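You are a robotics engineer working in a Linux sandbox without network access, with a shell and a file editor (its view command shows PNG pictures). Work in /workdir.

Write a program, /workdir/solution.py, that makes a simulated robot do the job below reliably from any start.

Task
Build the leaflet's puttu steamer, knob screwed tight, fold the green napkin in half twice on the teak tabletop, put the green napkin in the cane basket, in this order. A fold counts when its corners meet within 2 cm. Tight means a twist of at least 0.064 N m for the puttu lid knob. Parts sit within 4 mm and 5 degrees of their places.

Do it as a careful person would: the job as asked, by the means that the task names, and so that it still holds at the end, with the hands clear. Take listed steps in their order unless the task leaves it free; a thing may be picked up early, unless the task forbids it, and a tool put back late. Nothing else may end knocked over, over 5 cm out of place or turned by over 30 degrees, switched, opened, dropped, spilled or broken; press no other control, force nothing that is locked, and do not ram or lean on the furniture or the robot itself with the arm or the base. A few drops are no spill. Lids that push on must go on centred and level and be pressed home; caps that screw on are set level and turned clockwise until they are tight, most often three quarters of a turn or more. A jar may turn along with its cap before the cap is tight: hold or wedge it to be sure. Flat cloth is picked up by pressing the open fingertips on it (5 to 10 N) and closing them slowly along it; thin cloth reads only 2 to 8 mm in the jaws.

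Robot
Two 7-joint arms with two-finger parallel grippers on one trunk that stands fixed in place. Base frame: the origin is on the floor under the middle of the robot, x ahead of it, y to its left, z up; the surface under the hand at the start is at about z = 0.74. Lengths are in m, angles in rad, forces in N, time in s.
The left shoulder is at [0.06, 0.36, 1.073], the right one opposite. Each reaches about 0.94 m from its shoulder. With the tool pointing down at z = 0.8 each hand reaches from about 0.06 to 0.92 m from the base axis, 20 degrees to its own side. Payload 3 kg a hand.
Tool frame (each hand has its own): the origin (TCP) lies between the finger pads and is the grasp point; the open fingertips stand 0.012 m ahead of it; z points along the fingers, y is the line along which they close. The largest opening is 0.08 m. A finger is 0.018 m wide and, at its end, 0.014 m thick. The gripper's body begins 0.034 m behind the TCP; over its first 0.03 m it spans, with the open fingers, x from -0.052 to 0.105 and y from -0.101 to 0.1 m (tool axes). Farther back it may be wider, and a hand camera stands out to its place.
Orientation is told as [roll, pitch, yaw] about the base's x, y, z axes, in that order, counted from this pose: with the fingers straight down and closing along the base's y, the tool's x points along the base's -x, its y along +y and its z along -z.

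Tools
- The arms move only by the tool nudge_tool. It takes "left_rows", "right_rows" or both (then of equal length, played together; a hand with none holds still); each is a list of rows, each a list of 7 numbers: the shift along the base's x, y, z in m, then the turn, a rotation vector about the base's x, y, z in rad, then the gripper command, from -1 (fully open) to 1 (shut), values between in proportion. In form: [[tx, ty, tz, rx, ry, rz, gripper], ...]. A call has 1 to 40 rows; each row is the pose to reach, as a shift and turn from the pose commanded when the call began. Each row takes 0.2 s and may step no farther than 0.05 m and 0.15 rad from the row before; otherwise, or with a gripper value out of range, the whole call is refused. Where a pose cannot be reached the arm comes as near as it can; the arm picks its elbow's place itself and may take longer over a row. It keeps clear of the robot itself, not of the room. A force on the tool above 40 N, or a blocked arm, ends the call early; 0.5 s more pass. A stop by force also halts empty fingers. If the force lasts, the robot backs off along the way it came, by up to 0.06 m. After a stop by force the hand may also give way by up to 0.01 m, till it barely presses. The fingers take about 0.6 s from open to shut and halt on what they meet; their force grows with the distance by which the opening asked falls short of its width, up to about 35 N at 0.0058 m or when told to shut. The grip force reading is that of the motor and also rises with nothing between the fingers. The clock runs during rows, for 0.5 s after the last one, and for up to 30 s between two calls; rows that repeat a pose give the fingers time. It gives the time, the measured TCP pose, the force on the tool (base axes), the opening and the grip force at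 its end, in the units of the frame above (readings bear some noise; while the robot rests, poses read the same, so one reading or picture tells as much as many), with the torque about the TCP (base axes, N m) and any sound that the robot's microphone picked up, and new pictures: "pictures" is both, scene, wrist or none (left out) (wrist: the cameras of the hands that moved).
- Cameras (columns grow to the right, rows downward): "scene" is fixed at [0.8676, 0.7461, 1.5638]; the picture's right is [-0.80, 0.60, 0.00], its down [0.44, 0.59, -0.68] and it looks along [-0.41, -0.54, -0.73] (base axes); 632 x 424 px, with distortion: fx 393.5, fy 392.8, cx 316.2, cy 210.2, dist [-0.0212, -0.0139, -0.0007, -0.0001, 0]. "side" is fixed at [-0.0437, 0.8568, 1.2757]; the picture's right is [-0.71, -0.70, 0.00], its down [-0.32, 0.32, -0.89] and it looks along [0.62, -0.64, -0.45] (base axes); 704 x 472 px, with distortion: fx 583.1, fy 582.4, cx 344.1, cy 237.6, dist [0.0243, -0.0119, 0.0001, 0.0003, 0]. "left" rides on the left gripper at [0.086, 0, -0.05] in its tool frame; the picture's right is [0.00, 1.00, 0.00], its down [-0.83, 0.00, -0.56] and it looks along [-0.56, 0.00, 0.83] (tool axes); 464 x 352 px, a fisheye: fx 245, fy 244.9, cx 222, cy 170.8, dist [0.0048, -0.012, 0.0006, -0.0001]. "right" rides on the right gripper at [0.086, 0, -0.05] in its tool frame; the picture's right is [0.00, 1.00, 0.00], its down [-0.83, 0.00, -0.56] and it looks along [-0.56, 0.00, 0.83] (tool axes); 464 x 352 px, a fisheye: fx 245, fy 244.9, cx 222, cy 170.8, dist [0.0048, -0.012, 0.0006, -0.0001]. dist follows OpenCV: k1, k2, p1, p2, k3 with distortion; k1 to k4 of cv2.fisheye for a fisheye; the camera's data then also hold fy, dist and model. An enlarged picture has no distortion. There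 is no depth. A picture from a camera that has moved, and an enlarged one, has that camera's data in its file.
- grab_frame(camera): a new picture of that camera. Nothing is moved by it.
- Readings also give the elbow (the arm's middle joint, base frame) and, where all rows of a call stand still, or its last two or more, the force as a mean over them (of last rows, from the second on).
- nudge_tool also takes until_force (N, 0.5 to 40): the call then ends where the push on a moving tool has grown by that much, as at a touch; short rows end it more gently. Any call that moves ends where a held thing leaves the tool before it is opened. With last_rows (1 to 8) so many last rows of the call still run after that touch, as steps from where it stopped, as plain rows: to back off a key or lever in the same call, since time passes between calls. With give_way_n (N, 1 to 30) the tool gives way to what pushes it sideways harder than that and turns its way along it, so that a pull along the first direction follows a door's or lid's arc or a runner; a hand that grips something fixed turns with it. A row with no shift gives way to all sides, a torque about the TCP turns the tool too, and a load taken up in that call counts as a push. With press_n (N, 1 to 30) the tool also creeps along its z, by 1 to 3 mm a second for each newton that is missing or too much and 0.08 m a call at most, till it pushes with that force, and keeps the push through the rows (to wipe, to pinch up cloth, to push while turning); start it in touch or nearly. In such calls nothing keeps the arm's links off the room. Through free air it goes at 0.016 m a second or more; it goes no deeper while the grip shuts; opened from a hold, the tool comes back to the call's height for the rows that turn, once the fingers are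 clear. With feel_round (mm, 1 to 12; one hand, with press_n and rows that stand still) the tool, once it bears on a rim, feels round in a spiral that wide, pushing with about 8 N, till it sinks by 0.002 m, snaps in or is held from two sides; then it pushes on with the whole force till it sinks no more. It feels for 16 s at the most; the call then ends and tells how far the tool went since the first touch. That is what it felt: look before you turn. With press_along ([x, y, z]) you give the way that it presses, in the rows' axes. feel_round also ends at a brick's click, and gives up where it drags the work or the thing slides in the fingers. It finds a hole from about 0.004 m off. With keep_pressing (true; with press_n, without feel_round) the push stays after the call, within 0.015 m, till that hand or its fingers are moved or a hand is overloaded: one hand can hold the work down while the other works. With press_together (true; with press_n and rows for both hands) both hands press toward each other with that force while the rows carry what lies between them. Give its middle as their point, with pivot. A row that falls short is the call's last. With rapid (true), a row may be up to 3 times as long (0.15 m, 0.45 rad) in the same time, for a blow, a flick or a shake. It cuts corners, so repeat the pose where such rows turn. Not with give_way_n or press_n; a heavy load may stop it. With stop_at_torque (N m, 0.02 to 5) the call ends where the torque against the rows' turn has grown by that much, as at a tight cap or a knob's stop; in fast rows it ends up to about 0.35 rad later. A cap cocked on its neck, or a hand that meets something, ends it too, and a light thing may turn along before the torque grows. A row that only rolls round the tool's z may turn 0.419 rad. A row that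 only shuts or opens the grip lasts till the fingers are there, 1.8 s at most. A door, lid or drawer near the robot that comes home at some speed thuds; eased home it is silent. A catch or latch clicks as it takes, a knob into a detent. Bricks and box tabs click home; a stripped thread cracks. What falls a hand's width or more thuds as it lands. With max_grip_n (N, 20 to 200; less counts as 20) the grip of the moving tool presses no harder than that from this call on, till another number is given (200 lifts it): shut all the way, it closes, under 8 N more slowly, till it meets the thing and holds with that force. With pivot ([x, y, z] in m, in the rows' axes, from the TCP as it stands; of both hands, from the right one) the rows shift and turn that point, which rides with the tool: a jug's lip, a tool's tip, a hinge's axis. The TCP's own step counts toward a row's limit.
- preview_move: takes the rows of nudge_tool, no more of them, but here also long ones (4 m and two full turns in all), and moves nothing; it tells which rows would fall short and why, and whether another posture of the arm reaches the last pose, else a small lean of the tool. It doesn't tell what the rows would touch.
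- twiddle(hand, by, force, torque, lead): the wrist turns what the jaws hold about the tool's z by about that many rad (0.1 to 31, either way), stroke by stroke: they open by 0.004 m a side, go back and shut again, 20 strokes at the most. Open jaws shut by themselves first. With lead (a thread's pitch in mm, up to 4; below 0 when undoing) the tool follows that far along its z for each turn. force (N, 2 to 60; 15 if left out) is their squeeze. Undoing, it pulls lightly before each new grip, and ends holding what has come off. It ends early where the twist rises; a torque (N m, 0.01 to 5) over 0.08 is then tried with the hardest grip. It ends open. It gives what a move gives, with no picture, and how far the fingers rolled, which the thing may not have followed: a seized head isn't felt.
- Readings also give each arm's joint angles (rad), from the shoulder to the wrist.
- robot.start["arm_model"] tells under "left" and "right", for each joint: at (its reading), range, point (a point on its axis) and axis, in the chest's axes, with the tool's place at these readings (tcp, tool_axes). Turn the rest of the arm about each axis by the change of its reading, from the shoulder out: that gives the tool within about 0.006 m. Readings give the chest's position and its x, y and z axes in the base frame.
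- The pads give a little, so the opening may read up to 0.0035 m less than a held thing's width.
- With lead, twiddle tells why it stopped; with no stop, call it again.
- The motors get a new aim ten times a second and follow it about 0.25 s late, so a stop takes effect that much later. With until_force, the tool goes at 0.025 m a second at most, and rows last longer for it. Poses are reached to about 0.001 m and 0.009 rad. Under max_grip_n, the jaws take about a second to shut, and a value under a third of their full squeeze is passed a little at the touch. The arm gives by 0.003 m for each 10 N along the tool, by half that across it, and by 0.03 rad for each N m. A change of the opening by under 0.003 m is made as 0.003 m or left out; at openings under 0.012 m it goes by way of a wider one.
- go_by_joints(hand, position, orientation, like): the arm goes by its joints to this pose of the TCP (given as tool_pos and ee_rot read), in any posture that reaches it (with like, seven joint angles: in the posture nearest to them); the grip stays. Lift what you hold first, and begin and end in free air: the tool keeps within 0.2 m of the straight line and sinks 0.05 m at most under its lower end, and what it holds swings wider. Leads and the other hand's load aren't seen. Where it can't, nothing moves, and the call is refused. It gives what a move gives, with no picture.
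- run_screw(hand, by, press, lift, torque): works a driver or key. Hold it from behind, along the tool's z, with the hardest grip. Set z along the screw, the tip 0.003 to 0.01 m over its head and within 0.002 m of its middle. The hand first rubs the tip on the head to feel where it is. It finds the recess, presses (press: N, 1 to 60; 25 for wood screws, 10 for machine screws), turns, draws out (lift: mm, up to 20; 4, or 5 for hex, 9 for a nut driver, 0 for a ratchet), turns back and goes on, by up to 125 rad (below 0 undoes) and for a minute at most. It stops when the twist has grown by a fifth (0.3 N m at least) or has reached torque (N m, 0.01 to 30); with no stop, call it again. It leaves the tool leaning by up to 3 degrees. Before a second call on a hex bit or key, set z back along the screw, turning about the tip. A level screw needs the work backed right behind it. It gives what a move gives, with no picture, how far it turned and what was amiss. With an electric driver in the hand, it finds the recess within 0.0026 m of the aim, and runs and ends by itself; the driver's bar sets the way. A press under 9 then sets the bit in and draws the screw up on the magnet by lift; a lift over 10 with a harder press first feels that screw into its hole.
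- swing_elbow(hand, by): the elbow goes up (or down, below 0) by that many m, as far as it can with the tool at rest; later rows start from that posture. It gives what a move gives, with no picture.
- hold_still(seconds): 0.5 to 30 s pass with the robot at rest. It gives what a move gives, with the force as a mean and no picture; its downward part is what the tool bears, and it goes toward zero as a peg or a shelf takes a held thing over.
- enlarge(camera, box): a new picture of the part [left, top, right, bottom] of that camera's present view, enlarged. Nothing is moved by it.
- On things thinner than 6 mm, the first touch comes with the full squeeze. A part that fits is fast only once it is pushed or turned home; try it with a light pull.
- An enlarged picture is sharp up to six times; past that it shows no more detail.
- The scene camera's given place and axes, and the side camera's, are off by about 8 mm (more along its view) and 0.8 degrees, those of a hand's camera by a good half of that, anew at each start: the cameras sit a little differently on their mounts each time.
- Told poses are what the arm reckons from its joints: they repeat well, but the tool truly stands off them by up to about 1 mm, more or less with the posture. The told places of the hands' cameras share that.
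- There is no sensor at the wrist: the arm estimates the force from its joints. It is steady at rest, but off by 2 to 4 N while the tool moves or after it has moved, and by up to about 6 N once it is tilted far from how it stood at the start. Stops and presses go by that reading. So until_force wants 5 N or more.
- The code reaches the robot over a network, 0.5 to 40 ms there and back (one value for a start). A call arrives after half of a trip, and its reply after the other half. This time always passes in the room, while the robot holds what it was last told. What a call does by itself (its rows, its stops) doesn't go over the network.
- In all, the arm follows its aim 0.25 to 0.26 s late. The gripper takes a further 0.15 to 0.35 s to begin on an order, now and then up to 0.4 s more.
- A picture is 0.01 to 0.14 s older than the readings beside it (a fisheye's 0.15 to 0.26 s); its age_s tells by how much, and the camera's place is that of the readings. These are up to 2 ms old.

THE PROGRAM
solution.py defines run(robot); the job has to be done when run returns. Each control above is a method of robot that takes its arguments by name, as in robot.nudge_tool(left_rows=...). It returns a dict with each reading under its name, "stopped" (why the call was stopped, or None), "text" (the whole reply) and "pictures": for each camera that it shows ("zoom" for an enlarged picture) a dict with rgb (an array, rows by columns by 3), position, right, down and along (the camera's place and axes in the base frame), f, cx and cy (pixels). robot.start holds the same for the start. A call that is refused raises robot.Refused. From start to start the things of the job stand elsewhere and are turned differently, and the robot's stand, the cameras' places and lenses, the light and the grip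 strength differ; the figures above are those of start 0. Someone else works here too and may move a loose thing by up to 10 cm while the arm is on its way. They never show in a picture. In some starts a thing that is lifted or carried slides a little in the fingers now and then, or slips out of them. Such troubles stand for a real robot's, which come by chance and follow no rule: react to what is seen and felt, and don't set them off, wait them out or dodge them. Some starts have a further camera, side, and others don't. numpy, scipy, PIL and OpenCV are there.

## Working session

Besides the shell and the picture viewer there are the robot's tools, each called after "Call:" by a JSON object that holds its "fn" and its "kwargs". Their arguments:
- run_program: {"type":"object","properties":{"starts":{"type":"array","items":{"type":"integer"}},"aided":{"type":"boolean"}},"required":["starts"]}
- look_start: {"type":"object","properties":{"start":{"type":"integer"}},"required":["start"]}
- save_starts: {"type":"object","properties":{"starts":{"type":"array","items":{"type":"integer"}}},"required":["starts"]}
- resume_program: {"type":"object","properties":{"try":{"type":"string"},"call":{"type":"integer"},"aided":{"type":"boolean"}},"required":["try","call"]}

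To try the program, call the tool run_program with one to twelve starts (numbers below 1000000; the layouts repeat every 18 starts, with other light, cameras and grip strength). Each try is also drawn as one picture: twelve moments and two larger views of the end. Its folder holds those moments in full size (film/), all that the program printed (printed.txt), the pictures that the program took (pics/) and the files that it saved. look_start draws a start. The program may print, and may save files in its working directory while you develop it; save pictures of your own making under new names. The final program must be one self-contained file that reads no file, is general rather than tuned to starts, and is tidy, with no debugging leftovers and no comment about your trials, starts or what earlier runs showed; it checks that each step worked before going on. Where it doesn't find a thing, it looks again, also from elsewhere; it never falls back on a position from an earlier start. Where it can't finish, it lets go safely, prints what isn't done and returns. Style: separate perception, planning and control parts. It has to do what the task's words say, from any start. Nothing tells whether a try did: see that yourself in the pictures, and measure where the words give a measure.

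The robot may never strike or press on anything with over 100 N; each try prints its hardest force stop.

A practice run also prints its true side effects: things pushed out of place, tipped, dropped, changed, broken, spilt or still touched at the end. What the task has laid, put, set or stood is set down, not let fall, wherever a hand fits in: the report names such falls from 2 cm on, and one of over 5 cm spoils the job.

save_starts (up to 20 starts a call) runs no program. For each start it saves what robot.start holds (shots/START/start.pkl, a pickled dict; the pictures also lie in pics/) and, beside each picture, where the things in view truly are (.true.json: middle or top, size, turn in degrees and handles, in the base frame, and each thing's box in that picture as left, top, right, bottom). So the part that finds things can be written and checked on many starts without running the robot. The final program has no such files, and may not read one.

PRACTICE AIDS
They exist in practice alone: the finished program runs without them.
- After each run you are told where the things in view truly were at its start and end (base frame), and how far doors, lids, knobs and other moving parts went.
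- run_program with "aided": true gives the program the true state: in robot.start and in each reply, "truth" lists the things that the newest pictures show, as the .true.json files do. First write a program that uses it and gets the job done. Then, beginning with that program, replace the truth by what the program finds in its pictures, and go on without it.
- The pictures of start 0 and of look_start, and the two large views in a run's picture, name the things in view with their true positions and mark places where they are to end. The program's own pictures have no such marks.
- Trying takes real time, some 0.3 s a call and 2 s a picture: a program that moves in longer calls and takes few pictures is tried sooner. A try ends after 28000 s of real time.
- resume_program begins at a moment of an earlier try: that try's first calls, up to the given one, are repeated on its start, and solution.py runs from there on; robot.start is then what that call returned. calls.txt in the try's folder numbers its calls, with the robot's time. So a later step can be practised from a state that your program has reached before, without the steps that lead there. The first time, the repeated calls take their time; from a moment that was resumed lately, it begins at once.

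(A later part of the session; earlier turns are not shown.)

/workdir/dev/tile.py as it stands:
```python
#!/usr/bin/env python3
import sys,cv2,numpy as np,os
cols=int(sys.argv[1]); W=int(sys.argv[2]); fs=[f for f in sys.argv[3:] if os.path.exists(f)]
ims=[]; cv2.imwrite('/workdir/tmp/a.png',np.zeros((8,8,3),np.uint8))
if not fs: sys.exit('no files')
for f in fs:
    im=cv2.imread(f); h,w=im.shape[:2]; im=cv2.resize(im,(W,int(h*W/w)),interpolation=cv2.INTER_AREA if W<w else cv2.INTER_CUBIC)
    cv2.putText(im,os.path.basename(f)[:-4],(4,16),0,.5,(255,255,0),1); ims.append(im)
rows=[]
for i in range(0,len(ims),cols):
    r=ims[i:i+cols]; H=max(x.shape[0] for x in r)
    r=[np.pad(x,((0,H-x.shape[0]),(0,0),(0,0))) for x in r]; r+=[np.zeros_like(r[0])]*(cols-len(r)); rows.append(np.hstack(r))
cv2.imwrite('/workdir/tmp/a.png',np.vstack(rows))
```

Call:
{"fn": "resume_program", "kwargs": {"try": "032_start9", "call": 179, "aided": true}}

```text
start 9: the program ran to its end; ended at 452 s after 36 calls; force stops 0; side effects: none; picture: runs/037_start9/film.png
truly, at the start (base frame, m): puttu pot middle [0.572, 0.367, 0.799], turned 49.0 degrees; steam nozzle middle [0.427, 0.366, 0.772], turned 94.0 degrees; sieve disc middle [0.71, 0.441, 0.764], turned 108.0 degrees; puttu cup lid middle [0.626, 0.566, 0.77], turned -162.0 degrees; puttu cup middle [0.486, 0.523, 0.781], turned -176.0 degrees; puttu lid knob middle [0.378, 0.434, 0.759], turned -135.0 degrees; green napkin middle [0.516, 0.071, 0.76], its own corners [[0.542, 0.069, 0.741], [0.518, 0.167, 0.741], [0.463, 0.123, 0.759], [0.549, -0.071, 0.741]], 21% lying open; teak tabletop top [0.735, 0.103, 0.74], turned -90.0 degrees; cane basket top [0.532, -0.24, 0.745], turned -88.0 degrees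; cane basket middle [0.532, -0.24, 0.757], turned -88.0 degrees; yellow prep board middle [0.546, 0.455, 0.745], turned -86.0 degrees
truly, at the end (base frame, m): puttu pot middle [0.443, 0.783, 0.789], turned 47.0 degrees; steam nozzle middle [0.427, 0.366, 0.772], turned 94.0 degrees; sieve disc middle [0.71, 0.441, 0.764], turned 108.0 degrees; puttu cup lid middle [0.626, 0.566, 0.77], turned -162.0 degrees; puttu cup middle [0.486, 0.523, 0.781], turned -176.0 degrees; puttu lid knob middle [0.378, 0.434, 0.759], turned -135.0 degrees; green napkin middle [0.585, 0.071, 0.744], its own corners [[0.755, 0.061, 0.758], [0.76, 0.067, 0.746], [0.475, -0.079, 0.748], [0.502, -0.073, 0.748]], 48% lying open; teak tabletop top [0.735, 0.103, 0.74], turned -90.0 degrees; cane basket top [0.532, -0.24, 0.745], turned -88.0 degrees; cane basket middle [0.532, -0.24, 0.757], turned -88.0 degrees; yellow prep board middle [0.546, 0.455, 0.745], turned -86.0 degrees
```

Call:
{"fn": "resume_program", "kwargs": {"try": "032_start9", "call": 179, "aided": true}}

```text
start 9: the program ran to its end; ended at 469 s after 35 calls; force stops 0; side effects: none; picture: runs/038_start9/film.png
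truly, at the start (base frame, m): puttu pot middle [0.572, 0.367, 0.799], turned 49.0 degrees; steam nozzle middle [0.427, 0.366, 0.772], turned 94.0 degrees; sieve disc middle [0.71, 0.441, 0.764], turned 108.0 degrees; puttu cup lid middle [0.626, 0.566, 0.77], turned -162.0 degrees; puttu cup middle [0.486, 0.523, 0.781], turned -176.0 degrees; puttu lid knob middle [0.378, 0.434, 0.759], turned -135.0 degrees; green napkin middle [0.516, 0.071, 0.76], its own corners [[0.542, 0.069, 0.741], [0.518, 0.167, 0.741], [0.463, 0.123, 0.759], [0.549, -0.071, 0.741]], 21% lying open; teak tabletop top [0.735, 0.103, 0.74], turned -90.0 degrees; cane basket top [0.532, -0.24, 0.745], turned -88.0 degrees; cane basket middle [0.532, -0.24, 0.757], turned -88.0 degrees; yellow prep board middle [0.546, 0.455, 0.745], turned -86.0 degrees
truly, at the end (base frame, m): puttu pot middle [0.443, 0.783, 0.789], turned 47.0 degrees; steam nozzle middle [0.427, 0.366, 0.772], turned 94.0 degrees; sieve disc middle [0.71, 0.441, 0.764], turned 108.0 degrees; puttu cup lid middle [0.626, 0.566, 0.77], turned -162.0 degrees; puttu cup middle [0.486, 0.523, 0.781], turned -176.0 degrees; puttu lid knob middle [0.378, 0.434, 0.759], turned -135.0 degrees; green napkin middle [0.583, 0.076, 0.744], its own corners [[0.762, 0.063, 0.743], [0.764, 0.086, 0.745], [0.49, -0.074, 0.748], [0.492, -0.075, 0.748]], 47% lying open; teak tabletop top [0.735, 0.103, 0.74], turned -90.0 degrees; cane basket top [0.532, -0.24, 0.745], turned -88.0 degrees; cane basket middle [0.532, -0.24, 0.757], turned -88.0 degrees; yellow prep board middle [0.546, 0.455, 0.745], turned -86.0 degrees
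```

```bash
cd /workdir; cut -c1-250 runs/03{7,8}_start9/log.txt; python3 dev/tile.py 3 420 runs/03{6,7,8}_start9/t{0,1,2}.png
```

```text
/workdir/runs/037_start9
VAR (0.05, 20, 0.018, 0, 7)
0 0 F [-0.2 -0.7 10.8] z 0.7539 w 0.0018 moved [-19. -10.  15.  19.] [-26. -10.  13.  17.]
1 -0.105 F [ 0.5 -0.9 13.2] z 0.754 w 0.0023 moved [-2. -3. 26. 27.] [-8. -8. 25. 22.]
  #28 t=446.6 nudge_tool stopped in row 8 (right hand): the held thing left the tool; the commanded pose is now the measured one
2 0.105 F [-0.5 -0.2 11.2] z 0.7538 w 0.0026 moved [-26. -14.  10.  10.] [-13. -32.  10.  10.]
end t 452.2 real 213
/workdir/runs/038_start9
VAR (0.076, 7, 0.018, 0, 10)
0 0 F [-1.  -1.6  5.7] z 0.7541 w 0.0026 moved [-40. -29.  27.  29.] [-44. -27.  34.  36.]
1 -0.105 F [-1.7 -0.1  4. ] z 0.754 w 0.0029 moved [-21. -20.  33.  25.] [-28. -27.  37.  25.]
2 0.105 F [-0.5 -2.6  6.6] z 0.754 w 0.0027 moved [-21. -21.  -2.  -2.] [-22. -31.  -3.  -3.]
end t 468.8 real 179
```

View /workdir/tmp/a.png

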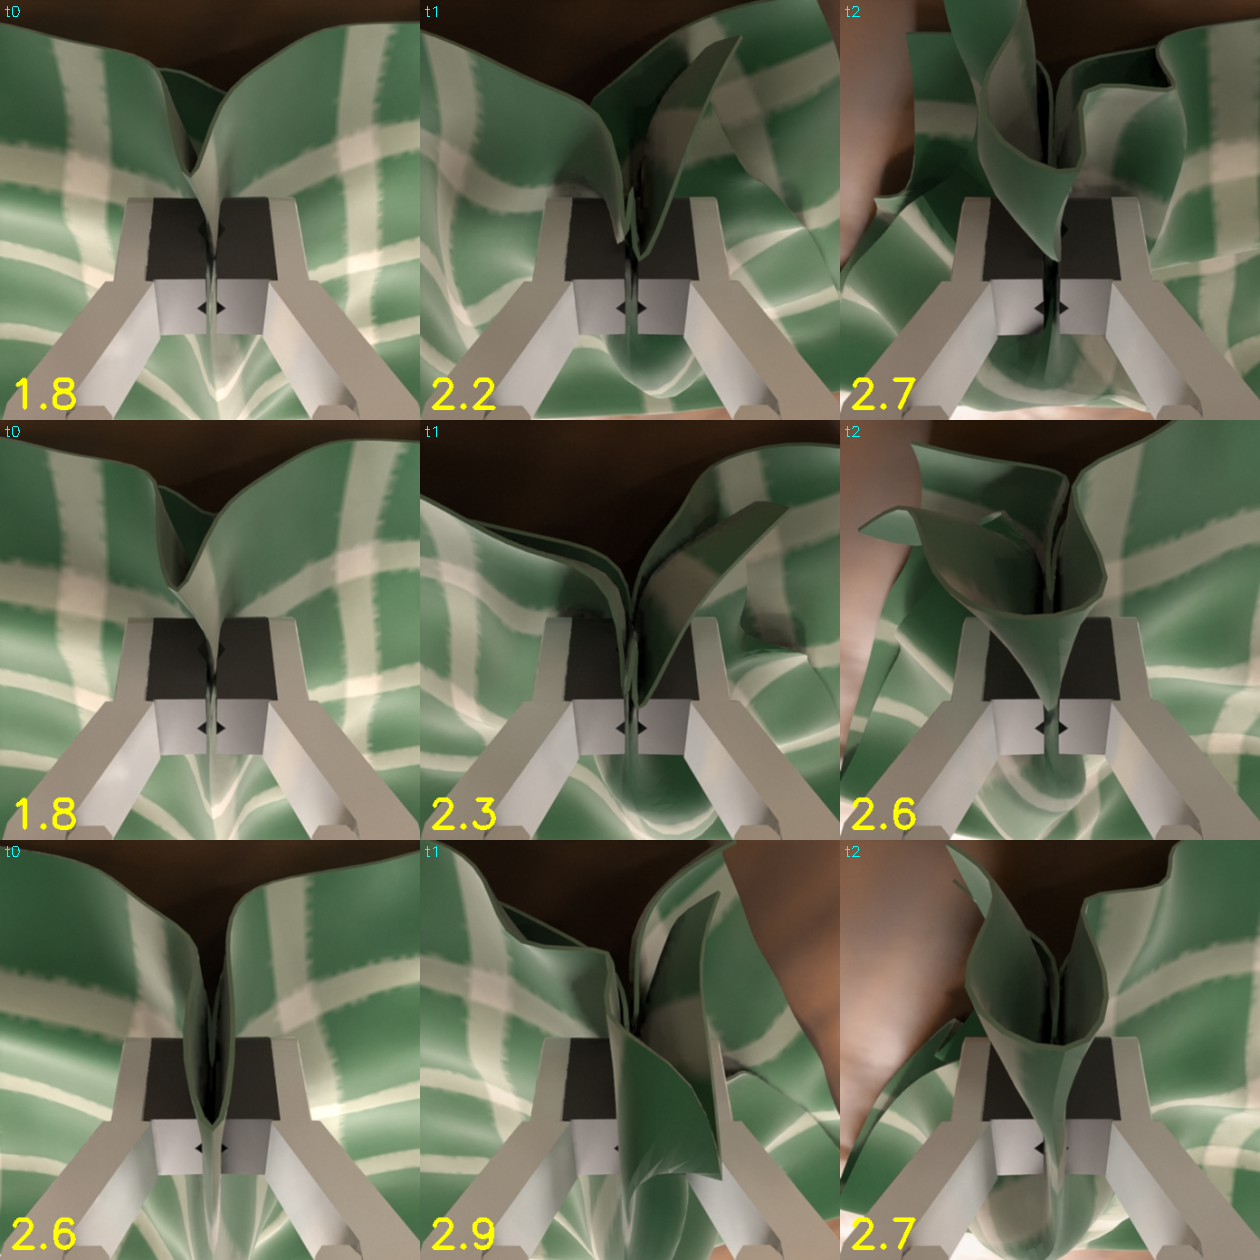

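```bash
cd /workdir
python3 - <<'E'
import cv2,numpy as np,glob
rows=[]
for s,ns in ((2,range(1,10)),(4,range(2,11)),(9,range(1,10)),(16,range(1,9)),(7,range(1,10))):
    r=[]
    for n in ns:
        im=cv2.imread(f'/workdir/runs/034_start{s}/n{n:02d}a.png'); h,w=im.shape[:2]; k=.36
        im=cv2.resize(im,None,fx=k,fy=k,interpolation=cv2.INTER_AREA)[:260,:215]; r.append(np.pad(im,((0,260-im.shape[0]),(0,215-im.shape[1]),(0,0))))
    r+=[r[0]*0]*(9-len(r)); rows.append(np.hstack(r))
cv2.imwrite('/workdir/tmp/a.png',np.vstack(rows))
E
for s in 2 4 9 16; do echo == $s; grep "PLAN\|FAILED a\|reach\|refused" runs/034_start$s/log.txt | cut -c1-230 | head -24; done
```

```text
== 2
 PLAN n01a n 1 span 0.000 flip False lean 0.0 end [ 0.8157 -0.1535  0.74  ] ang -45 sweep -3 {'r': (0, 1)}
 PLAN n02a n 1 span 0.000 flip False lean 0.0 end [ 0.8157 -0.1535  0.74  ] ang -45 sweep -13 {'r': (0, 1)}
 PLAN n03a n 1 span 0.000 flip False lean 0.0 end [ 0.8157 -0.1535  0.74  ] ang -45 sweep -199 {'r': (0, 1)}
 PLAN n04a n 1 span 0.000 flip False lean 0.0 end [ 0.796  -0.2116  0.74  ] ang -60 sweep 180 {'r': (0, -1)}
 PLAN n05a n 2 span 0.145 flip False lean 0.25 end [0.8199 0.0296 0.74  ] ang -15 sweep -63 {'l': (0, -1), 'r': (1, 1)}
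  #102 t=279.7 nudge_tool left hand out of reach, approached as far as the arm can: row 4 (row 4: the arm would meet the other arm; short by 0.013 m and 0.0 rad)
 FAILED a hand did not get to its place (out of reach)
 PLAN n06a n 1 span 0.000 flip False lean 0.0 end [ 0.796  -0.2116  0.74  ] ang -60 sweep 124 {'r': (0, -1)}
 PLAN n07a n 1 span 0.000 flip False lean 0.0 end [ 0.8157 -0.1535  0.74  ] ang -45 sweep -184 {'r': (0, 1)}
 PLAN n08a n 1 span 0.000 flip False lean 0.0 end [ 0.796  -0.2116  0.74  ] ang -60 sweep 178 {'r': (0, -1)}
 PLAN n09a n 1 span 0.000 flip False lean 0.0 end [ 0.8157 -0.1535  0.74  ] ang -45 sweep -177 {'r': (0, 1)}
== 4
 PLAN n01a n 1 span 0.000 flip False lean 0.0 end [0.7619 0.084  0.74  ] ang 7 sweep -121 {'l': (0, -1)}
 PLAN n02a n 1 span 0.000 flip False lean 0.0 end [ 0.6608 -0.1891  0.74  ] ang -68 sweep 99 {'r': (0, -1)}
 PLAN n03a n 2 span 0.197 flip False lean 0.0 end [0.3351 0.1592 0.74  ] ang 165 sweep 21 {'r': (0, -1), 'l': (1, 1)}
 FAILED go_by_joints was refused: it found no way there; nothing moved
 PLAN n04a n 1 span 0.000 flip False lean 0.0 end [ 0.6608 -0.1891  0.74  ] ang -68 sweep 109 {'r': (0, -1)}
 PLAN n05a n 1 span 0.000 flip False lean 0.0 end [0.7619 0.084  0.74  ] ang 7 sweep -98 {'l': (0, -1)}
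 PLAN n06a n 1 span 0.000 flip False lean 0.0 end [ 0.6608 -0.1891  0.74  ] ang -68 sweep 107 {'r': (0, -1)}
 PLAN n07a n 2 span 0.151 flip False lean 0.0 end [0.3155 0.1361 0.74  ] ang 172 sweep 25 {'r': (0, -1), 'l': (1, 1)}
 FAILED go_by_joints was refused: it found no way there; nothing moved
 PLAN n08a n 1 span 0.000 flip False lean 0.0 end [0.7619 0.084  0.74  ] ang 7 sweep -26 {'l': (0, -1)}
 PLAN n09a n 1 span 0.000 flip False lean 0.0 end [0.7619 0.084  0.74  ] ang 7 sweep 163 {'l': (0, -1)}
 PLAN n10a n 2 span 0.193 flip False lean 0.0 end [0.7053 0.0438 0.74  ] ang -22 sweep 32 {'l': (0, -1), 'r': (1, 1)}
 PLAN n11a n 2 span 0.229 flip False lean 0.0 end [0.7579 0.0461 0.74  ] ang -15 sweep 3 {'l': (0, 1), 'r': (1, 1)}
 PLAN n12a n 2 span 0.212 flip False lean 0.0 end [0.3201 0.0592 0.74  ] ang 165 sweep 4 {'r': (0, -1), 'l': (1, -1)}
 PLAN n13a n 2 span 0.280 flip False lean 0.0 end [ 0.6979 -0.0139  0.74  ] ang -15 sweep -93 {'l': (0, -1), 'r': (1, 1)}
 PLAN n14a n 2 span 0.219 flip False lean 0.0 end [ 0.7279 -0.0539  0.74  ] ang -15 sweep -0 {'l': (0, -1), 'r': (1, 1)}
 PLAN n15a n 2 span 0.203 flip False lean 0.0 end [ 0.6829 -0.0339  0.74  ] ang -15 sweep -2 {'l': (0, -1), 'r': (1, 1)}
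 PLAN n16a n 2 span 0.197 flip False lean 0.0 end [0.3351 0.1592 0.74  ] ang 165 sweep 2 {'r': (0, -1), 'l': (1, 1)}
 PLAN n17a n 2 span 0.239 flip False lean 0.0 end [0.6679 0.0661 0.74  ] ang -15 sweep 91 {'l': (0, 1), 'r': (1, 1)}
 PLAN n18a n 2 span 0.218 flip False lean 0.0 end [0.3051 0.0592 0.74  ] ang 165 sweep 10 {'r': (0, -1), 'l': (1, 1)}
== 9
 PLAN n01a n 1 span 0.000 flip False lean 0.0 end [ 0.7917 -0.1166  0.74  ] ang -45 sweep -145 {'r': (0, 1)}
 PLAN n02a n 1 span 0.000 flip False lean 0.0 end [ 0.7917 -0.1166  0.74  ] ang -45 sweep -112 {'r': (0, 1)}
 PLAN n03a n 1 span 0.000 flip False lean 0.0 end [ 0.7917 -0.1166  0.74  ] ang -45 sweep -150 {'r': (0, 1)}
 PLAN n04a n 1 span 0.000 flip False lean 0.0 end [ 0.802  -0.1947  0.74  ] ang -60 sweep 144 {'r': (0, -1)}
 PLAN n05a n 2 span 0.213 flip False lean 0.0 end [0.7255 0.1566 0.74  ] ang 7 sweep -44 {'l': (0, -1), 'r': (1, 1)}
  #109 t=307.8 nudge_tool left hand out of reach, approached as far as the arm can: row 9 (row 9: the arm would meet the other arm; short by 0.024 m and 0.017 rad)
 FAILED a hand did not get to its place (out of reach)
 PLAN n06a n 1 span 0.000 flip False lean 0.0 end [ 0.7917 -0.1166  0.74  ] ang -45 sweep -158 {'r': (0, 1)}
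 PLAN n07a n 2 span 0.140 flip False lean 0.0 end [0.757  0.0731 0.74  ] ang 0 sweep -15 {'l': (0, -1), 'r': (1, 1)}
 PLAN n08a n 2 span 0.286 flip False lean 0.0 end [0.397  0.0931 0.74  ] ang 180 sweep -55 {'r': (0, -1), 'l': (1, 1)}
 PLAN n09a n 2 span 0.323 flip False lean 0.0 end [0.3895 0.0931 0.74  ] ang 180 sweep -1 {'r': (0, -1), 'l': (1, -1)}
== 16
 PLAN n01a n 1 span 0.000 flip False lean 0.0 end [0.8079 0.1344 0.74  ] ang 7 sweep 75 {'l': (0, -1)}
 PLAN n02a n 2 span 0.190 flip False lean 0.0 end [0.36   0.1231 0.74  ] ang 180 sweep -68 {'r': (0, -1), 'l': (1, 1)}
  #47 t=108.3 nudge_tool left hand out of reach, approached as far as the arm can: row 4 (row 4: the arm would meet the other arm; short by 0.013 m and 0.0 rad)
 FAILED a hand did not get to its place (out of reach)
 PLAN n03a n 1 span 0.000 flip False lean 0.0 end [0.8079 0.1344 0.74  ] ang 7 sweep -134 {'l': (0, -1)}
 PLAN n04a n 1 span 0.000 flip False lean 0.0 end [ 0.6861 -0.1073  0.74  ] ang -53 sweep 114 {'r': (0, -1)}
  #76 t=178.8 nudge_tool right hand out of reach, approached as far as the arm can: row 36 (row 36: the arm would meet the other arm; short by 0.015 m and 0.105 rad)
 FAILED a hand did not get to its place (out of reach)
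 PLAN n05a n 1 span 0.000 flip False lean 0.0 end [0.8079 0.1344 0.74  ] ang 7 sweep 123 {'l': (0, -1)}
 PLAN n06a n 1 span 0.000 flip False lean 0.0 end [0.8079 0.1344 0.74  ] ang 7 sweep -138 {'l': (0, -1)}
 PLAN n07a n 1 span 0.000 flip False lean 0.0 end [ 0.6861 -0.1073  0.74  ] ang -53 sweep 101 {'r': (0, -1)}
  #126 t=299.5 nudge_tool right hand out of reach, approached as far as the arm can: row 32 (row 32: the arm would meet the other arm; short by 0.004 m and 0.035 rad)
 FAILED a hand did not get to its place (out of reach)
 PLAN n08a n 1 span 0.000 flip False lean 0.0 end [ 0.6861 -0.1073  0.74  ] ang -53 sweep 127 {'r': (0, -1)}
  #145 t=347.3 nudge_tool right hand out of reach, approached as far as the arm can: row 38 (row 38: the arm would meet the other arm; short by 0.009 m and 0.105 rad)
 FAILED a hand did not get to its place (out of reach)
```

View /workdir/tmp/a.png

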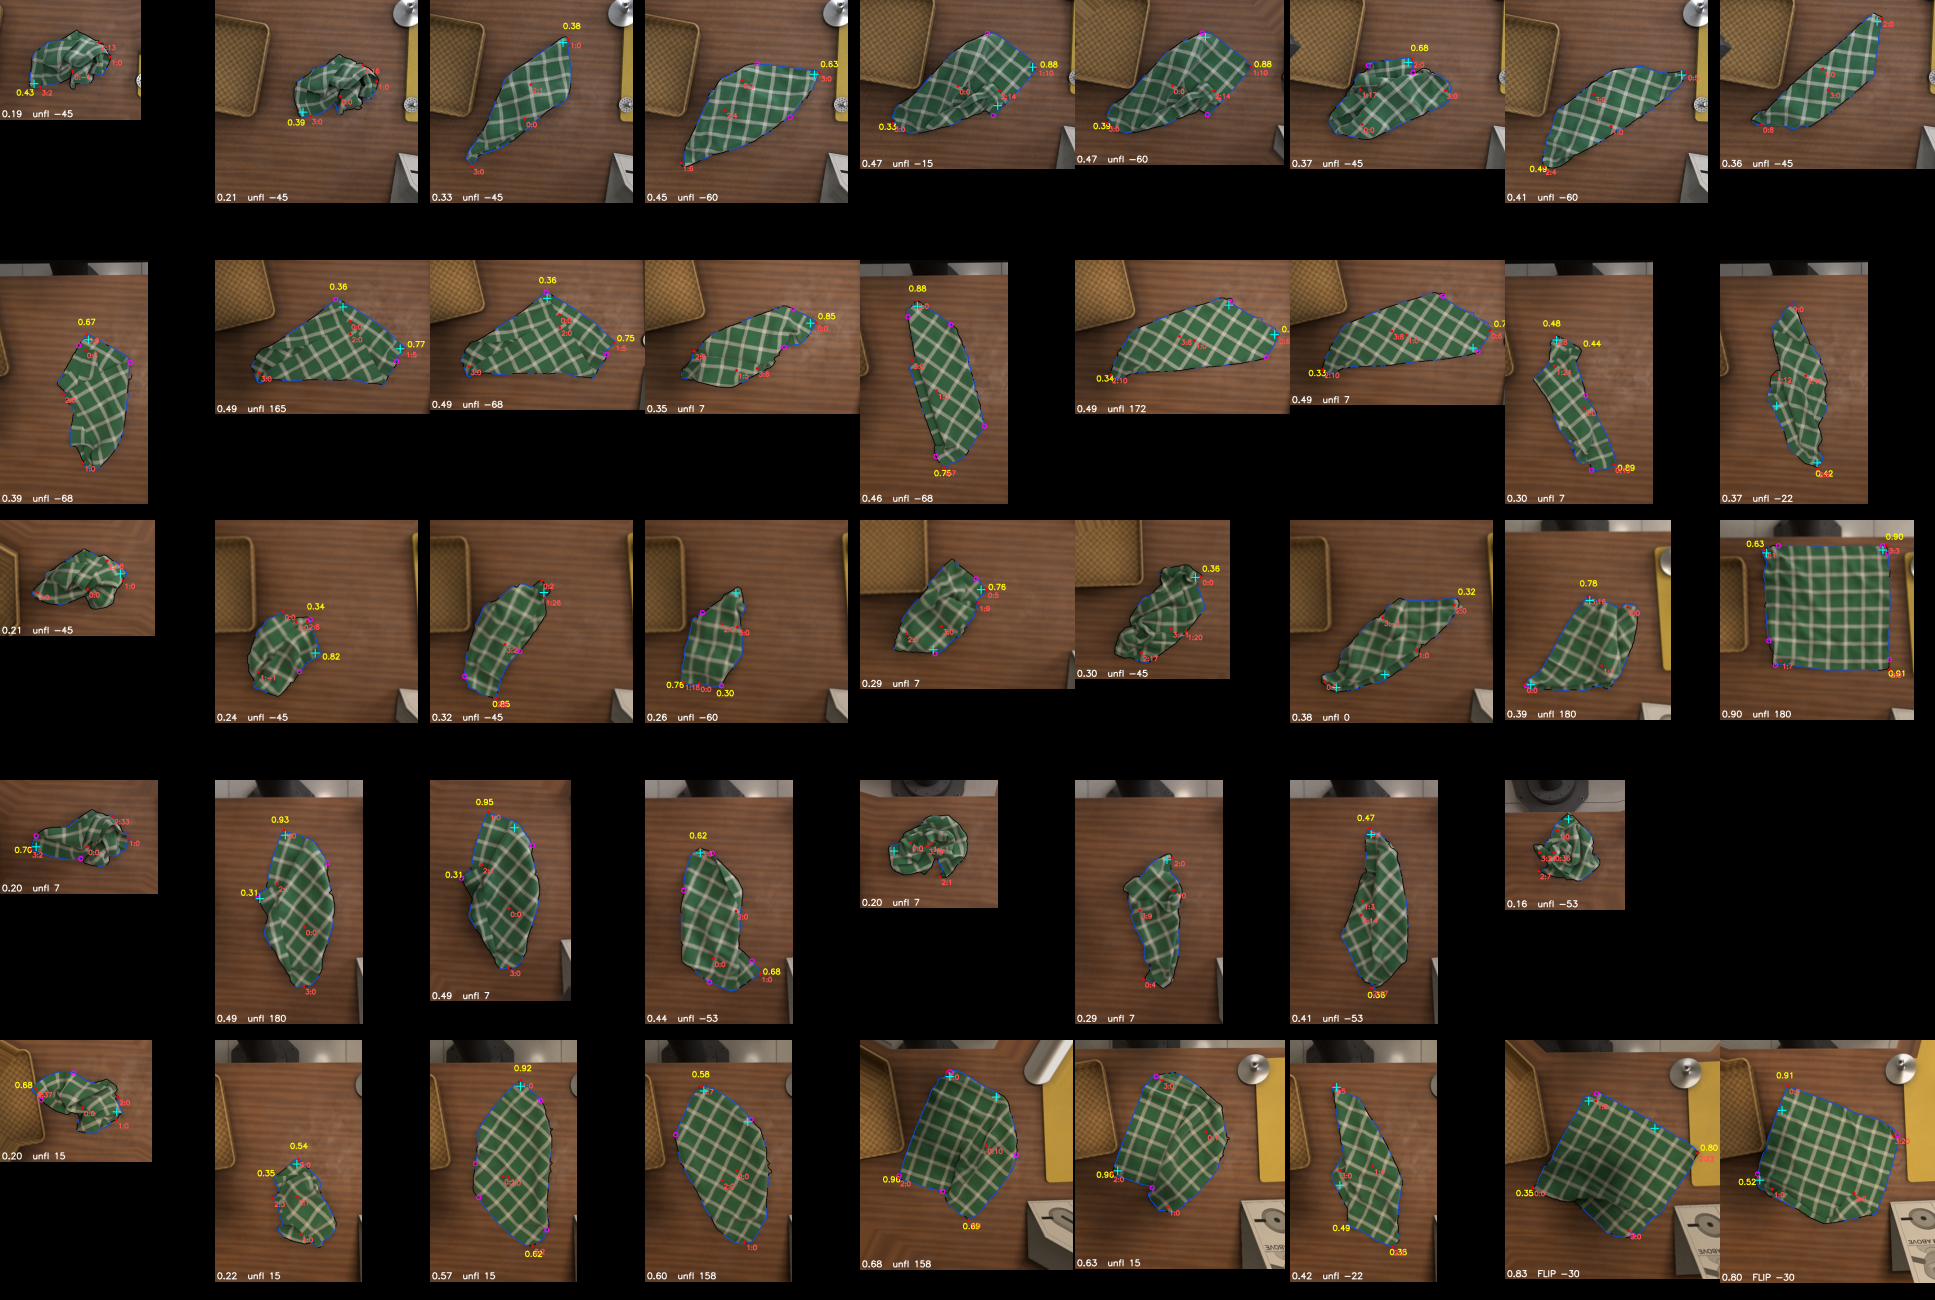

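```bash
cd /workdir
cat src/20_shapes.py src/22_fit.py; cat tmp/e_asm.py; cat dev/t_room.py
```

```text
# ---------------------------------------------------------------------------
# Perception: models of the things
# ---------------------------------------------------------------------------

def ring(radius, height, count):
    angles = np.linspace(0, 2 * np.pi, count, endpoint=False)
    return np.c_[radius * np.cos(angles), radius * np.sin(angles), np.full(count, height)]


def subdivided(line, spacing):
    """Points along a polyline, with the direction of the line at each."""
    pieces = [(a + share * (b - a), unit(b - a)) for a, b in itertools.pairwise(line)
              for count in [int(norm(b - a) / spacing) + 1] for share in (np.arange(count) + 0.5) / count]
    return np.array(pieces).transpose(1, 0, 2)


@dataclass(frozen=True, eq=False)
class Turned:
    """A solid of revolution about z: its profile (radius, height) from the foot up, and its sharp rims."""
    profile: np.ndarray
    rims: np.ndarray

    def surface(self):
        closed = np.r_[[(0, self.profile[0, 1])], self.profile, [(0, self.profile[-1, 1])]]
        outline = np.r_[self.profile, subdivided(closed, 0.008)[0]]
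        return np.concatenate([ring(r, z, int(2 * np.pi * r / 0.006) + 6) for r, z in outline])

    def contains(self, points, margin=0.0):
        radii, heights = self.profile.T
        radius = np.interp(points[..., 2], heights + 1e-7 * np.arange(len(heights)), radii)
        return (norm(points[..., :2]) < radius + margin) & (np.abs(points[..., 2] - heights[[0, -1]].mean()) < np.ptp(heights) / 2 + margin)

    def flanks(self):
        return subdivided(self.profile, 0.003)

    def contour(self, eye):
        """Points and tangents of the rims and of the flanks where they turn away from the eye."""
        rims = np.concatenate([ring(r, z, int(1200 * r) + 10) for r, z in self.rims])
        places, slopes = self.flanks
        cosines = (places[:, 0] + slopes[:, 0] * (eye[2] - places[:, 1]) / np.maximum(slopes[:, 1], 1e-6)) / (norm(eye[:2]) + 1e-9)
        limb = np.abs(cosines) < 0.97
        points, tangents = [rims], [unit(np.cross(UP, rims))]
        for side in (-1, 1):
            angles = heading(eye) + side * np.arccos(cosines[limb])
            for result, (radial, axial) in ((points, places[limb].T), (tangents, slopes[limb].T)):
                result.append(np.c_[radial * np.cos(angles), radial * np.sin(angles), axial])
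        return np.concatenate(points), np.concatenate(tangents)


@dataclass(frozen=True, eq=False)
class Part:
    """A part of the steamer. Its frame has the origin in the middle of the foot, z up the axis and x along the handle."""
    name: str
    body: Turned
    side_tilt: float
    handle: Turned = None

    @property
    def height(self):
        return self.body.profile[-1, 1]

    @property
    def radius(self):
        return self.body.profile[:, 0].max()

    @property
    def solids(self):
        return [(Pose(np.zeros(3), np.eye(3)), self.body)] + [(HANDLE_FRAME, self.handle)] * (self.handle is not None)

    def surface(self):
        return np.concatenate([place @ solid.surface for place, solid in self.solids])

    def contains(self, points, margin=0.0):
        return np.any([solid.contains(place.inverse() @ points, margin) for place, solid in self.solids], axis=0)

    def hides(self, points, eye):
        rays = points[:, None] + unit(eye - points)[:, None] * np.geomspace(0.002, 0.16, 24)[:, None]
        return self.contains(rays, -0.0006).any(axis=1)

    def contour(self, eye):
        pieces = [(place @ points, tangents @ place.R.T) for place, solid in self.solids
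                  for points, tangents in [solid.contour(place.inverse() @ eye)]]
        points, tangents = map(np.concatenate, zip(*pieces))
        shown = ~self.hides(points, eye)
        return points[shown], tangents[shown]

    def contrast(self, steps):
        return np.hypot(0.5 * steps[..., BRIGHTNESS], steps[..., WARMTH])


@dataclass(frozen=True, eq=False)
class Slab:
    """A yellowish box on the table, with its origin in the middle of its underside."""
    name: str
    size: np.ndarray

    @property
    def corners(self):
        return np.array([(1, 1, 2), (-1, 1, 2), (-1, -1, 2), (1, -1, 2), (1, 1, 2)]) * self.size / 2

    def covers(self, points, margin=0.0):
        return (np.abs(points[..., :2]) < self.size[:2] / 2 + margin).all(axis=-1)

    def contour(self, eye):
        """The upper edges of the sides that face away from the eye."""
        points, tangents = subdivided(self.corners, 0.008)
        straight = norm(points[:, None] - self.corners).min(axis=1) > 0.03
        shown = straight & ((np.cross(tangents, UP) * (eye - points)).sum(axis=1) < 0)
        return points[shown], tangents[shown]

    def contrast(self, steps):
        return np.maximum(2 * steps[..., YELLOWNESS] - 2 * np.abs(steps[..., WARMTH]), 0)


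def millimetres(*rows):
    return np.array(rows, dtype=float) / 1000


def turned(profile, rims):
    return Turned(millimetres(*profile), millimetres(*rims))


HANDLE_FRAME = Pose(vec(0, 0, 0.048), turn(vec(0, np.pi / 2, 0)))
POT = Part("pot", turned([(48, 0), (56.5, 10), (57.5, 45), (52, 58), (35.5, 78), (35.5, 98)], [(35.3, 98)]), np.radians(90))
NOZZLE = Part("nozzle", turned([(32, 0), (32, 8), (40, 8), (40, 10), (9, 22), (9, 41), (5, 44)], [(40, 10), (4.5, 44)]),
              np.radians(136))
CUP = Part("cup", turned([(22, 0), (22, 2), (13.8, 8.5), (13.8, 16), (24, 18), (36.5, 34), (43, 62)], [(42.7, 62), (22, 1)]),
           np.radians(68), turned([(7, 45), (7, 92)], [(7, 92)]))
SIEVE = Part("sieve", turned([(21, 0), (21, 3), (4.5, 3), (4.5, 12), (6.5, 12), (6.5, 28)], [(21, 3), (6, 28)]), np.radians(120))
LID = Part("lid", turned([(37.5, 0), (37.5, 6), (45, 6), (45, 9), (36, 14.5), (20, 20.5), (7.2, 22), (7.2, 30), (2.5, 30), (2.5, 40)],
                         [(45, 9), (7.2, 30)]), np.radians(144))
KNOB = Part("knob", turned([(9.5, 0), (11.5, 3), (11.5, 16), (9.5, 19)], [(11.5, 16), (11.5, 3)]), np.radians(90))
PARTS = (POT, NOZZLE, CUP, SIEVE, LID, KNOB)

TABLE = 0.74
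BOARD = Slab("board", vec(0.34, 0.26, 0.01))
BASKET = Slab("basket", vec(0.25, 0.25, 0.035))
BASKET_FLOOR = 0.005
LEAFLET_WIDTH, LEAFLET_DEPTH, LEAFLET_HEIGHT = 0.42, 0.193, 0.265
TABLE_DEPTH, SHELF_SETBACK, SHELF_UNDERSIDE = 0.78, 0.52, 1.35


# ---------------------------------------------------------------------------
# Perception: fitting models to edges
# ---------------------------------------------------------------------------

FREE = vec(0.02, 0.02, 0.02, 0.5, 0.5, 0.5)
FLAT = vec(0.02, 0.02, 1e-5, 1e-5, 1e-5, 0.2)
MOUNT_SPREAD = vec(0.003, 0.003, 0.007, 0.006, 0.006, 0.008)
EDGE_NOISE = 0.002
ROUGH, FINE = (0.008, 0.006, 0.004, 0.003, 0.002, 0.0015), (0.003, 0.002, 0.0012, 0.0008)


class Edges:
    """The edges that a picture shows near the contour of a model."""

    def __init__(self, model, pose, view, reach, others=()):
        eye = view.camera().p
        points, tangents = model.contour(pose.inverse() @ eye)
        places = pose @ points
        pixels = view.project(places)
        along = view.project(pose @ (points + 0.001 * tangents)) - pixels
        scale = view.pixels_per_metre(places)
        shown = view.sees(pixels) & (norm(along) > 0.0003 * scale)
        for part, at in others:
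            shown &= ~part.hides(at.inverse() @ places, at.inverse() @ eye)
        self.view, self.points, self.scale = view, points[shown], scale[shown]
        self.normals = unit(along[shown])[:, ::-1] * (1, -1)
        span = max(2.0, reach * np.median(self.scale)) if shown.any() else 2.0
        offsets = np.arange(-np.ceil(2 * span) - 3, np.ceil(2 * span) + 4) / 2
        across = pixels[shown, None] + offsets[:, None] * self.normals[:, None]
        beside = 1.5 * unit(along[shown])[:, None]
        profile = sum(sample(view.raw_colours, across + k * beside) for k in (-1, 0, 1)) / 3
        contrast = model.contrast(profile[:, 4:] - profile[:, :-4])
        offsets = offsets[2:-2]
        peak = np.pad((contrast[:, 1:-1] >= contrast[:, :-2]) & (contrast[:, 1:-1] > contrast[:, 2:]), ((0, 0), (1, 1)))
        best = np.argmax(peak * np.sqrt(contrast) * np.exp(-0.5 * (offsets / span) ** 2), axis=1).clip(1, len(offsets) - 2)
        before, top, after = (contrast[np.arange(len(best)), best + k] for k in (-1, 0, 1))
        self.offsets = offsets[best] + 0.25 * np.clip((after - before) / np.maximum(2 * top - before - after, 1e-6), -1, 1)
        self.strengths = peak.any(axis=1) * np.clip((top - 0.03) / 0.12, 0, 1)
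        self.found = pixels[shown] + self.offsets[:, None] * self.normals

    def misses(self, pose, error=None):
        """How far the contour lies off the edges, in metres."""
        return ((self.view.project(pose @ self.points, error) - self.found) * self.normals).sum(axis=1) / self.scale

    @property
    def agreement(self):
        tolerance = np.maximum(0.8, 0.0005 * self.scale)
        return self.strengths * np.exp(-0.5 * (self.offsets / tolerance) ** 2)


def fit(poses, views, reaches, spread=None, others=(), mount=None):
    """Move the models {model: pose} onto the edges in the views; with a mount, find the camera's place as well."""
    start, error = dict(poses), None if mount is None else mount.error
    spreads = np.concatenate([spread if spread is not None else FLAT if isinstance(model, Slab) else FREE for model in poses])
    spreads = spreads if mount is None else np.r_[spreads, MOUNT_SPREAD]
    change = np.zeros(len(spreads))

    def moved(values):
        return {model: pose.nudged(values[6 * i:6 * i + 6]) for i, (model, pose) in enumerate(start.items())}

    for reach in reaches:
        poses = moved(change)
        hiding = [*others, *((model, pose) for model, pose in poses.items() if isinstance(model, Part))]
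        found = [(model, Edges(model, pose, view, reach, [h for h in hiding if h[0] is not model]))
                 for model, pose in poses.items() for view in views]

        def misses(values):
            placed = moved(values)
            return np.concatenate([edges.misses(placed[model], None if mount is None else error + values[-6:]) for model, edges in found])

        miss = misses(change)
        slopes = np.array([misses(change + 1e-5 * step) - miss for step in np.eye(len(change))]).T / 1e-5
        strengths, step = np.concatenate([edges.strengths for _, edges in found]), np.zeros(len(change))
        for _ in range(4):
            weights = strengths / (1 + ((miss + slopes @ step) / (0.25 * reach)) ** 2) / EDGE_NOISE ** 2
            step = -np.linalg.solve(slopes.T * weights @ slopes + np.diag(spreads ** -2.0), slopes.T * weights @ miss + change / spreads ** 2)
        change += step
        if mount is not None:
            mount.error = error + change[-6:]
    return moved(change)


def agreement(model, pose, views, others=()):
    """The share of the model's contour that the pictures bear out."""
    marks = np.concatenate([Edges(model, pose, view, 0.001, others).agreement for view in views])
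    return marks.sum() / (len(marks) + 8)


def obst(skip):
    pts=[tpose(S)@S.surface for S in PARTS if S not in skip]
    if 'puttu steamer leaflet' not in TRUTH: return np.concatenate(pts)
    t=TRUTH['puttu steamer leaflet']; R=turn(UP*np.radians(t['yaw']))
    a,b=np.meshgrid(np.arange(-.21,.211,.01),np.arange(-1,1.01,.05))
    pts.append(at_height(t['centre'],.74)+np.c_[a.ravel(),.0965*b.ravel(),.265*(1-abs(b.ravel()))]@R.T)
    return np.concatenate(pts)
def choose(g,cands,w,skip):
    c=hand_clearance(cands,hand_boxes(w),obst(skip)); m=np.minimum(g.arms['left'].margin(cands),g.arms['left'].margin([q.raised(.12) for q in cands]))
    i=int(np.argmax(np.minimum(c,.02)*20+np.minimum(m,.3)+.05*m-10*(m<.02))); log('choose',i,c[i],m[i]); return cands[i]
def pick(g,S,locs,w):
    P=tpose(S); G=choose(g,[P@l for l in locs],w,[S]); g.swing('left',Pose(at_height(G.p,1.0),G.R)); g.jaws({'left':w},.2)
    g.move('left',G.raised(.03)); g.move('left',G,speed=.06); snap(g,S.name+'_pre','left'); g.jaws({'left':0},.8); state(g,'left','grasp '+S.name)
    held=g.pose('left').inverse()@P
    g.move('left',Pose(at_height(G.p,1.02),G.R)); snap(g,S.name+'_held','left'); zoom_at(g,S.name+'_heldz','left',(g.pose('left')@held)@[0,0,S.height/2],S.radius*1.4+.005)
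    tlog('held',S); log('  expected',(g.pose('left')@held).p); return held
def over(g,S,held,P,w,skip):
    G=choose(g,[Pose(P,turn(UP*y))@held.inverse() for y in np.arange(0,6.28,.26)],w,skip); g.swing('left',Pose(at_height(G.p,1.03),G.R)); return G
def axial(h): return [Pose(UP*h,pointing_down(y)) for y in np.arange(0,6.28,.26)]
def look(g,name,P,rad=.09):
    zoom_at(g,name,'right',P,rad)
@guarded
def run(g):
    V={(.541,.308):0,(.574,.43):1,(.529,.281):2,(.572,.367):3,(.536,.422):4,(.469,.363):5}[which()]; log('variant',V)
    L='left'; pot=tpose(POT).p
    c=[view_pose(pot+UP*.14,.33,y,e) for y in (1.,1.2,1.4,1.6) for e in (.1,.2,.3)]; m=g.arms['right'].margin(c); g.swing('right',c[int(np.argmax(np.minimum(m,.2)))]); state(g,'right')
    g.swing(L,Pose(pot+UP*.3,pointing_down(np.pi/2+.9))) if 0 else None; snap(g,'r0','right')
    if V==9:
        g.swing(L,Pose(pot+UP*.3,pointing_down(0))); snap(g,'hand0','right'); zoom_at(g,'hand1','right',pot+UP*.35,.14); state(g,L)
        g.swing(L,Pose(pot+UP*.3,pointing_down(-np.pi/2))); zoom_at(g,'hand2','right',pot+UP*.35,.14); state(g,L)
    held=pick(g,NOZZLE,axial(.040),.04); G=over(g,NOZZLE,held,pot+UP*.098,.04,[NOZZLE])
    g.move(L,G.raised(.02)); look(g,'n_over',pot+UP*.12,.06); g.move(L,G.raised(.005),speed=.05)
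    g.follow({L:[G.raised(-.02)]},until_force=6); state(g,L,'nozzle down'); g.jaws({L:.04}); g.move(L,g.pose(L).raised(.1)); look(g,'n_on',pot+UP*.12,.06); tlog('on',POT,NOZZLE)
    top_=tpose(NOZZLE).p+UP*.044
    if V in(0,3,5): locs=[Pose(vec(.062,0,.051),pointing_down(y)) for y in (0,np.pi)]; w=.035
    elif V in(1,4): locs=[Pose(toward(a)*.0405+UP*.057,pointing_down(a+y)) for a in np.arange(.8,5.5,.26) for y in (np.pi/2,-np.pi/2)]; w=.025
    else: locs=axial(.05); w=.02
    if V==2:
        P=tpose(CUP); G=choose(g,[P@l for l in locs],w,[CUP]); g.swing(L,Pose(at_height(G.p,1.0),G.R)); g.jaws({L:w},.2); g.move(L,G,speed=.1); g.jaws({L:.08},1.4); state(g,L,'inside')
        held=g.pose(L).inverse()@P; g.move(L,Pose(at_height(G.p,1.02),G.R)); snap(g,'cup_held',L); tlog('held',CUP)
    else: held=pick(g,CUP,locs,w)
    G=over(g,CUP,held,top_,w,[CUP]); g.move(L,G.raised(.01)); look(g,'c_over',top_+UP*.01,.06); tlog('over',CUP)
    g.follow({L:[G.raised(-.03)]},until_force=6); state(g,L,'cup touch'); look(g,'c_touch',top_+UP*.01,.06); tlog('touch',CUP,NOZZLE)
    if V not in(0,3,5):
      for n in (10,16,22,30):
        r=g.play({L:[(g.pose(L),g.opening[L])]*5},press_n=n); state(g,L,'press %d'%n); look(g,'c_p%d'%n,top_+UP*.01,.06); tlog('press',CUP)
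        if 'click' in r['text']: break
    g.jaws({L:w}); g.move(L,g.pose(L).raised(.1)); look(g,'c_on',top_+UP*.01,.08); tlog('on',POT,NOZZLE,CUP)
    if V in(0,3,4,5):
        C=tpose(CUP).p; g.jaws({L:0}); g.move(L,Pose(C+UP*.12,g.pose(L).R)); g.move(L,Pose(C+UP*.045,g.pose(L).R),speed=.1)
        g.follow({L:[Pose(C+UP*.0,g.pose(L).R)]},until_force=6); state(g,L,'floor touch')
        for n in (10,16,22,30):
            r=g.play({L:[(g.pose(L),0)]*5},press_n=n); state(g,L,'press %d'%n)
        g.move(L,g.pose(L).raised(.13)); look(g,'c_on2',top_+UP*.01,.08); tlog('on',POT,NOZZLE,CUP)
    C=tpose(CUP).p
    held=pick(g,SIEVE,axial(.028),.03); G=over(g,SIEVE,held,C+UP*.02,.02,[SIEVE]); g.move(L,G.raised(.06)); g.move(L,G.raised(.008),speed=.06)
    g.follow({L:[G.raised(-.02)]},until_force=6); state(g,L,'sieve down'); g.jaws({L:.022}); g.move(L,g.pose(L).raised(.12)); snap(g,'s_on',L); tlog('on',CUP,SIEVE)
    held=pick(g,LID,axial(.0355),.035); G=over(g,LID,held,C+UP*.056,.035,[LID]); g.move(L,G.raised(.015)); 
    g.follow({L:[G.raised(-.02)]},until_force=6); state(g,L,'lid down'); g.jaws({L:.035}); g.move(L,g.pose(L).raised(.1)); look(g,'l_on',C+UP*.06,.06); tlog('on',CUP,LID)
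    D=tpose(LID).p
    held=pick(g,KNOB,axial(.018),.04); G=over(g,KNOB,held,D+UP*.04,.04,[KNOB]); g.move(L,G.raised(.005),within=.0004); look(g,'k_over',D+UP*.045,.03); snap(g,'k_overh',L); tlog('over',KNOB,LID)
    g.follow({L:[G.raised(-.02)]},until_force=6); state(g,L,'knob down'); look(g,'k_touch',D+UP*.045,.03); tlog('touch',KNOB,LID)
    for i in range(4):
        r=g.call('twiddle',hand=L,by=[3,3,6,6][i],force=20,torque=.1,lead=1.0); state(g,L,'twiddle'); look(g,'k_t%d'%i,D+UP*.045,.03); tlog('tw',KNOB,LID,CUP,NOZZLE,POT)
    g.opening[L]=.04; g.move(L,g.pose(L).raised(.1)); look(g,'end',pot+UP*.12,.13)
exec(open('/workdir/dev/lib.py').read())
for d in sorted(glob.glob('runs/027_*'))[int(sys.argv[1])::int(sys.argv[2])]:
    t0=time.time(); M=Mount(); o=load(d+'/over.pkl',M); V=[load(d+'/s%d.pkl'%i,M) for i in range(3)]; T=V[-1].truth; M.cast=colour_cast(o)
    R=find_room(o); R.board=fit({BOARD:R.board},[o]+V,(.012,.008,.005,.003,.002,.0015),mount=M)[BOARD]; e1=M.error.copy(); R=replace(find_room(o),board=R.board)
    yaw=lambda q:np.degrees(heading(q.R[:,0])); dy=lambda q,t:(yaw(q)-t['yaw']+45)%90-45
    s='%s front %.0f end %.0f board %s %.1f basket %s %.1f'%(d[-2:],1000*(R.front-T['teak tabletopT']['top'][0]+.39),1000*(R.ends[1]-T['teak tabletopT']['top'][1]-.7775),np.round(1000*(R.board.p-T['yellow prep board']['centre'])[:2]),dy(R.board,T['yellow prep board']),np.round(1000*(R.basket.p-T['cane basketT']['top'])[:2]),dy(R.basket,T['cane basketT']))
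    L=T.get('puttu steamer leaflet'); s+=' leaflet '+(str(R.leaflet and np.round(R.leaflet.p,2)) if not L or not R.leaflet else '%s %.1f'%(np.round(1000*(R.leaflet@vec(.0965,0,0)-L['centre'])[:2]),dy(R.leaflet,L)))
    ms={}
    for P in (POT,LID,NOZZLE,CUP,SIEVE,KNOB):
        q,ms[P]=find_part(P,V,R)
        if q: R.parts[P]=q
    F=fit({BOARD:R.board,**R.parts},V+[o],FINE,mount=M)
    print(s,'\n   mount',np.round(e1*1000,1),np.round(M.error*1000,1),'%.0fs'%(time.time()-t0))
    print('   '+' | '.join('%s %.2f %s t%d/%d'%(P.name,ms[P],np.round(1000*(middle(P,F[P])-T[NAMES[P]]['centre'])).astype(int),np.degrees(angle_between(F[P].axis,UP)),T[NAMES[P]]['tilt']) if P in F else P.name+' NONE' for P in PARTS),flush=True)
    cv2.imwrite('tmp/r%s.png'%d[-2:],np.hstack([draw(v,F)[:760] for v in V]))
```

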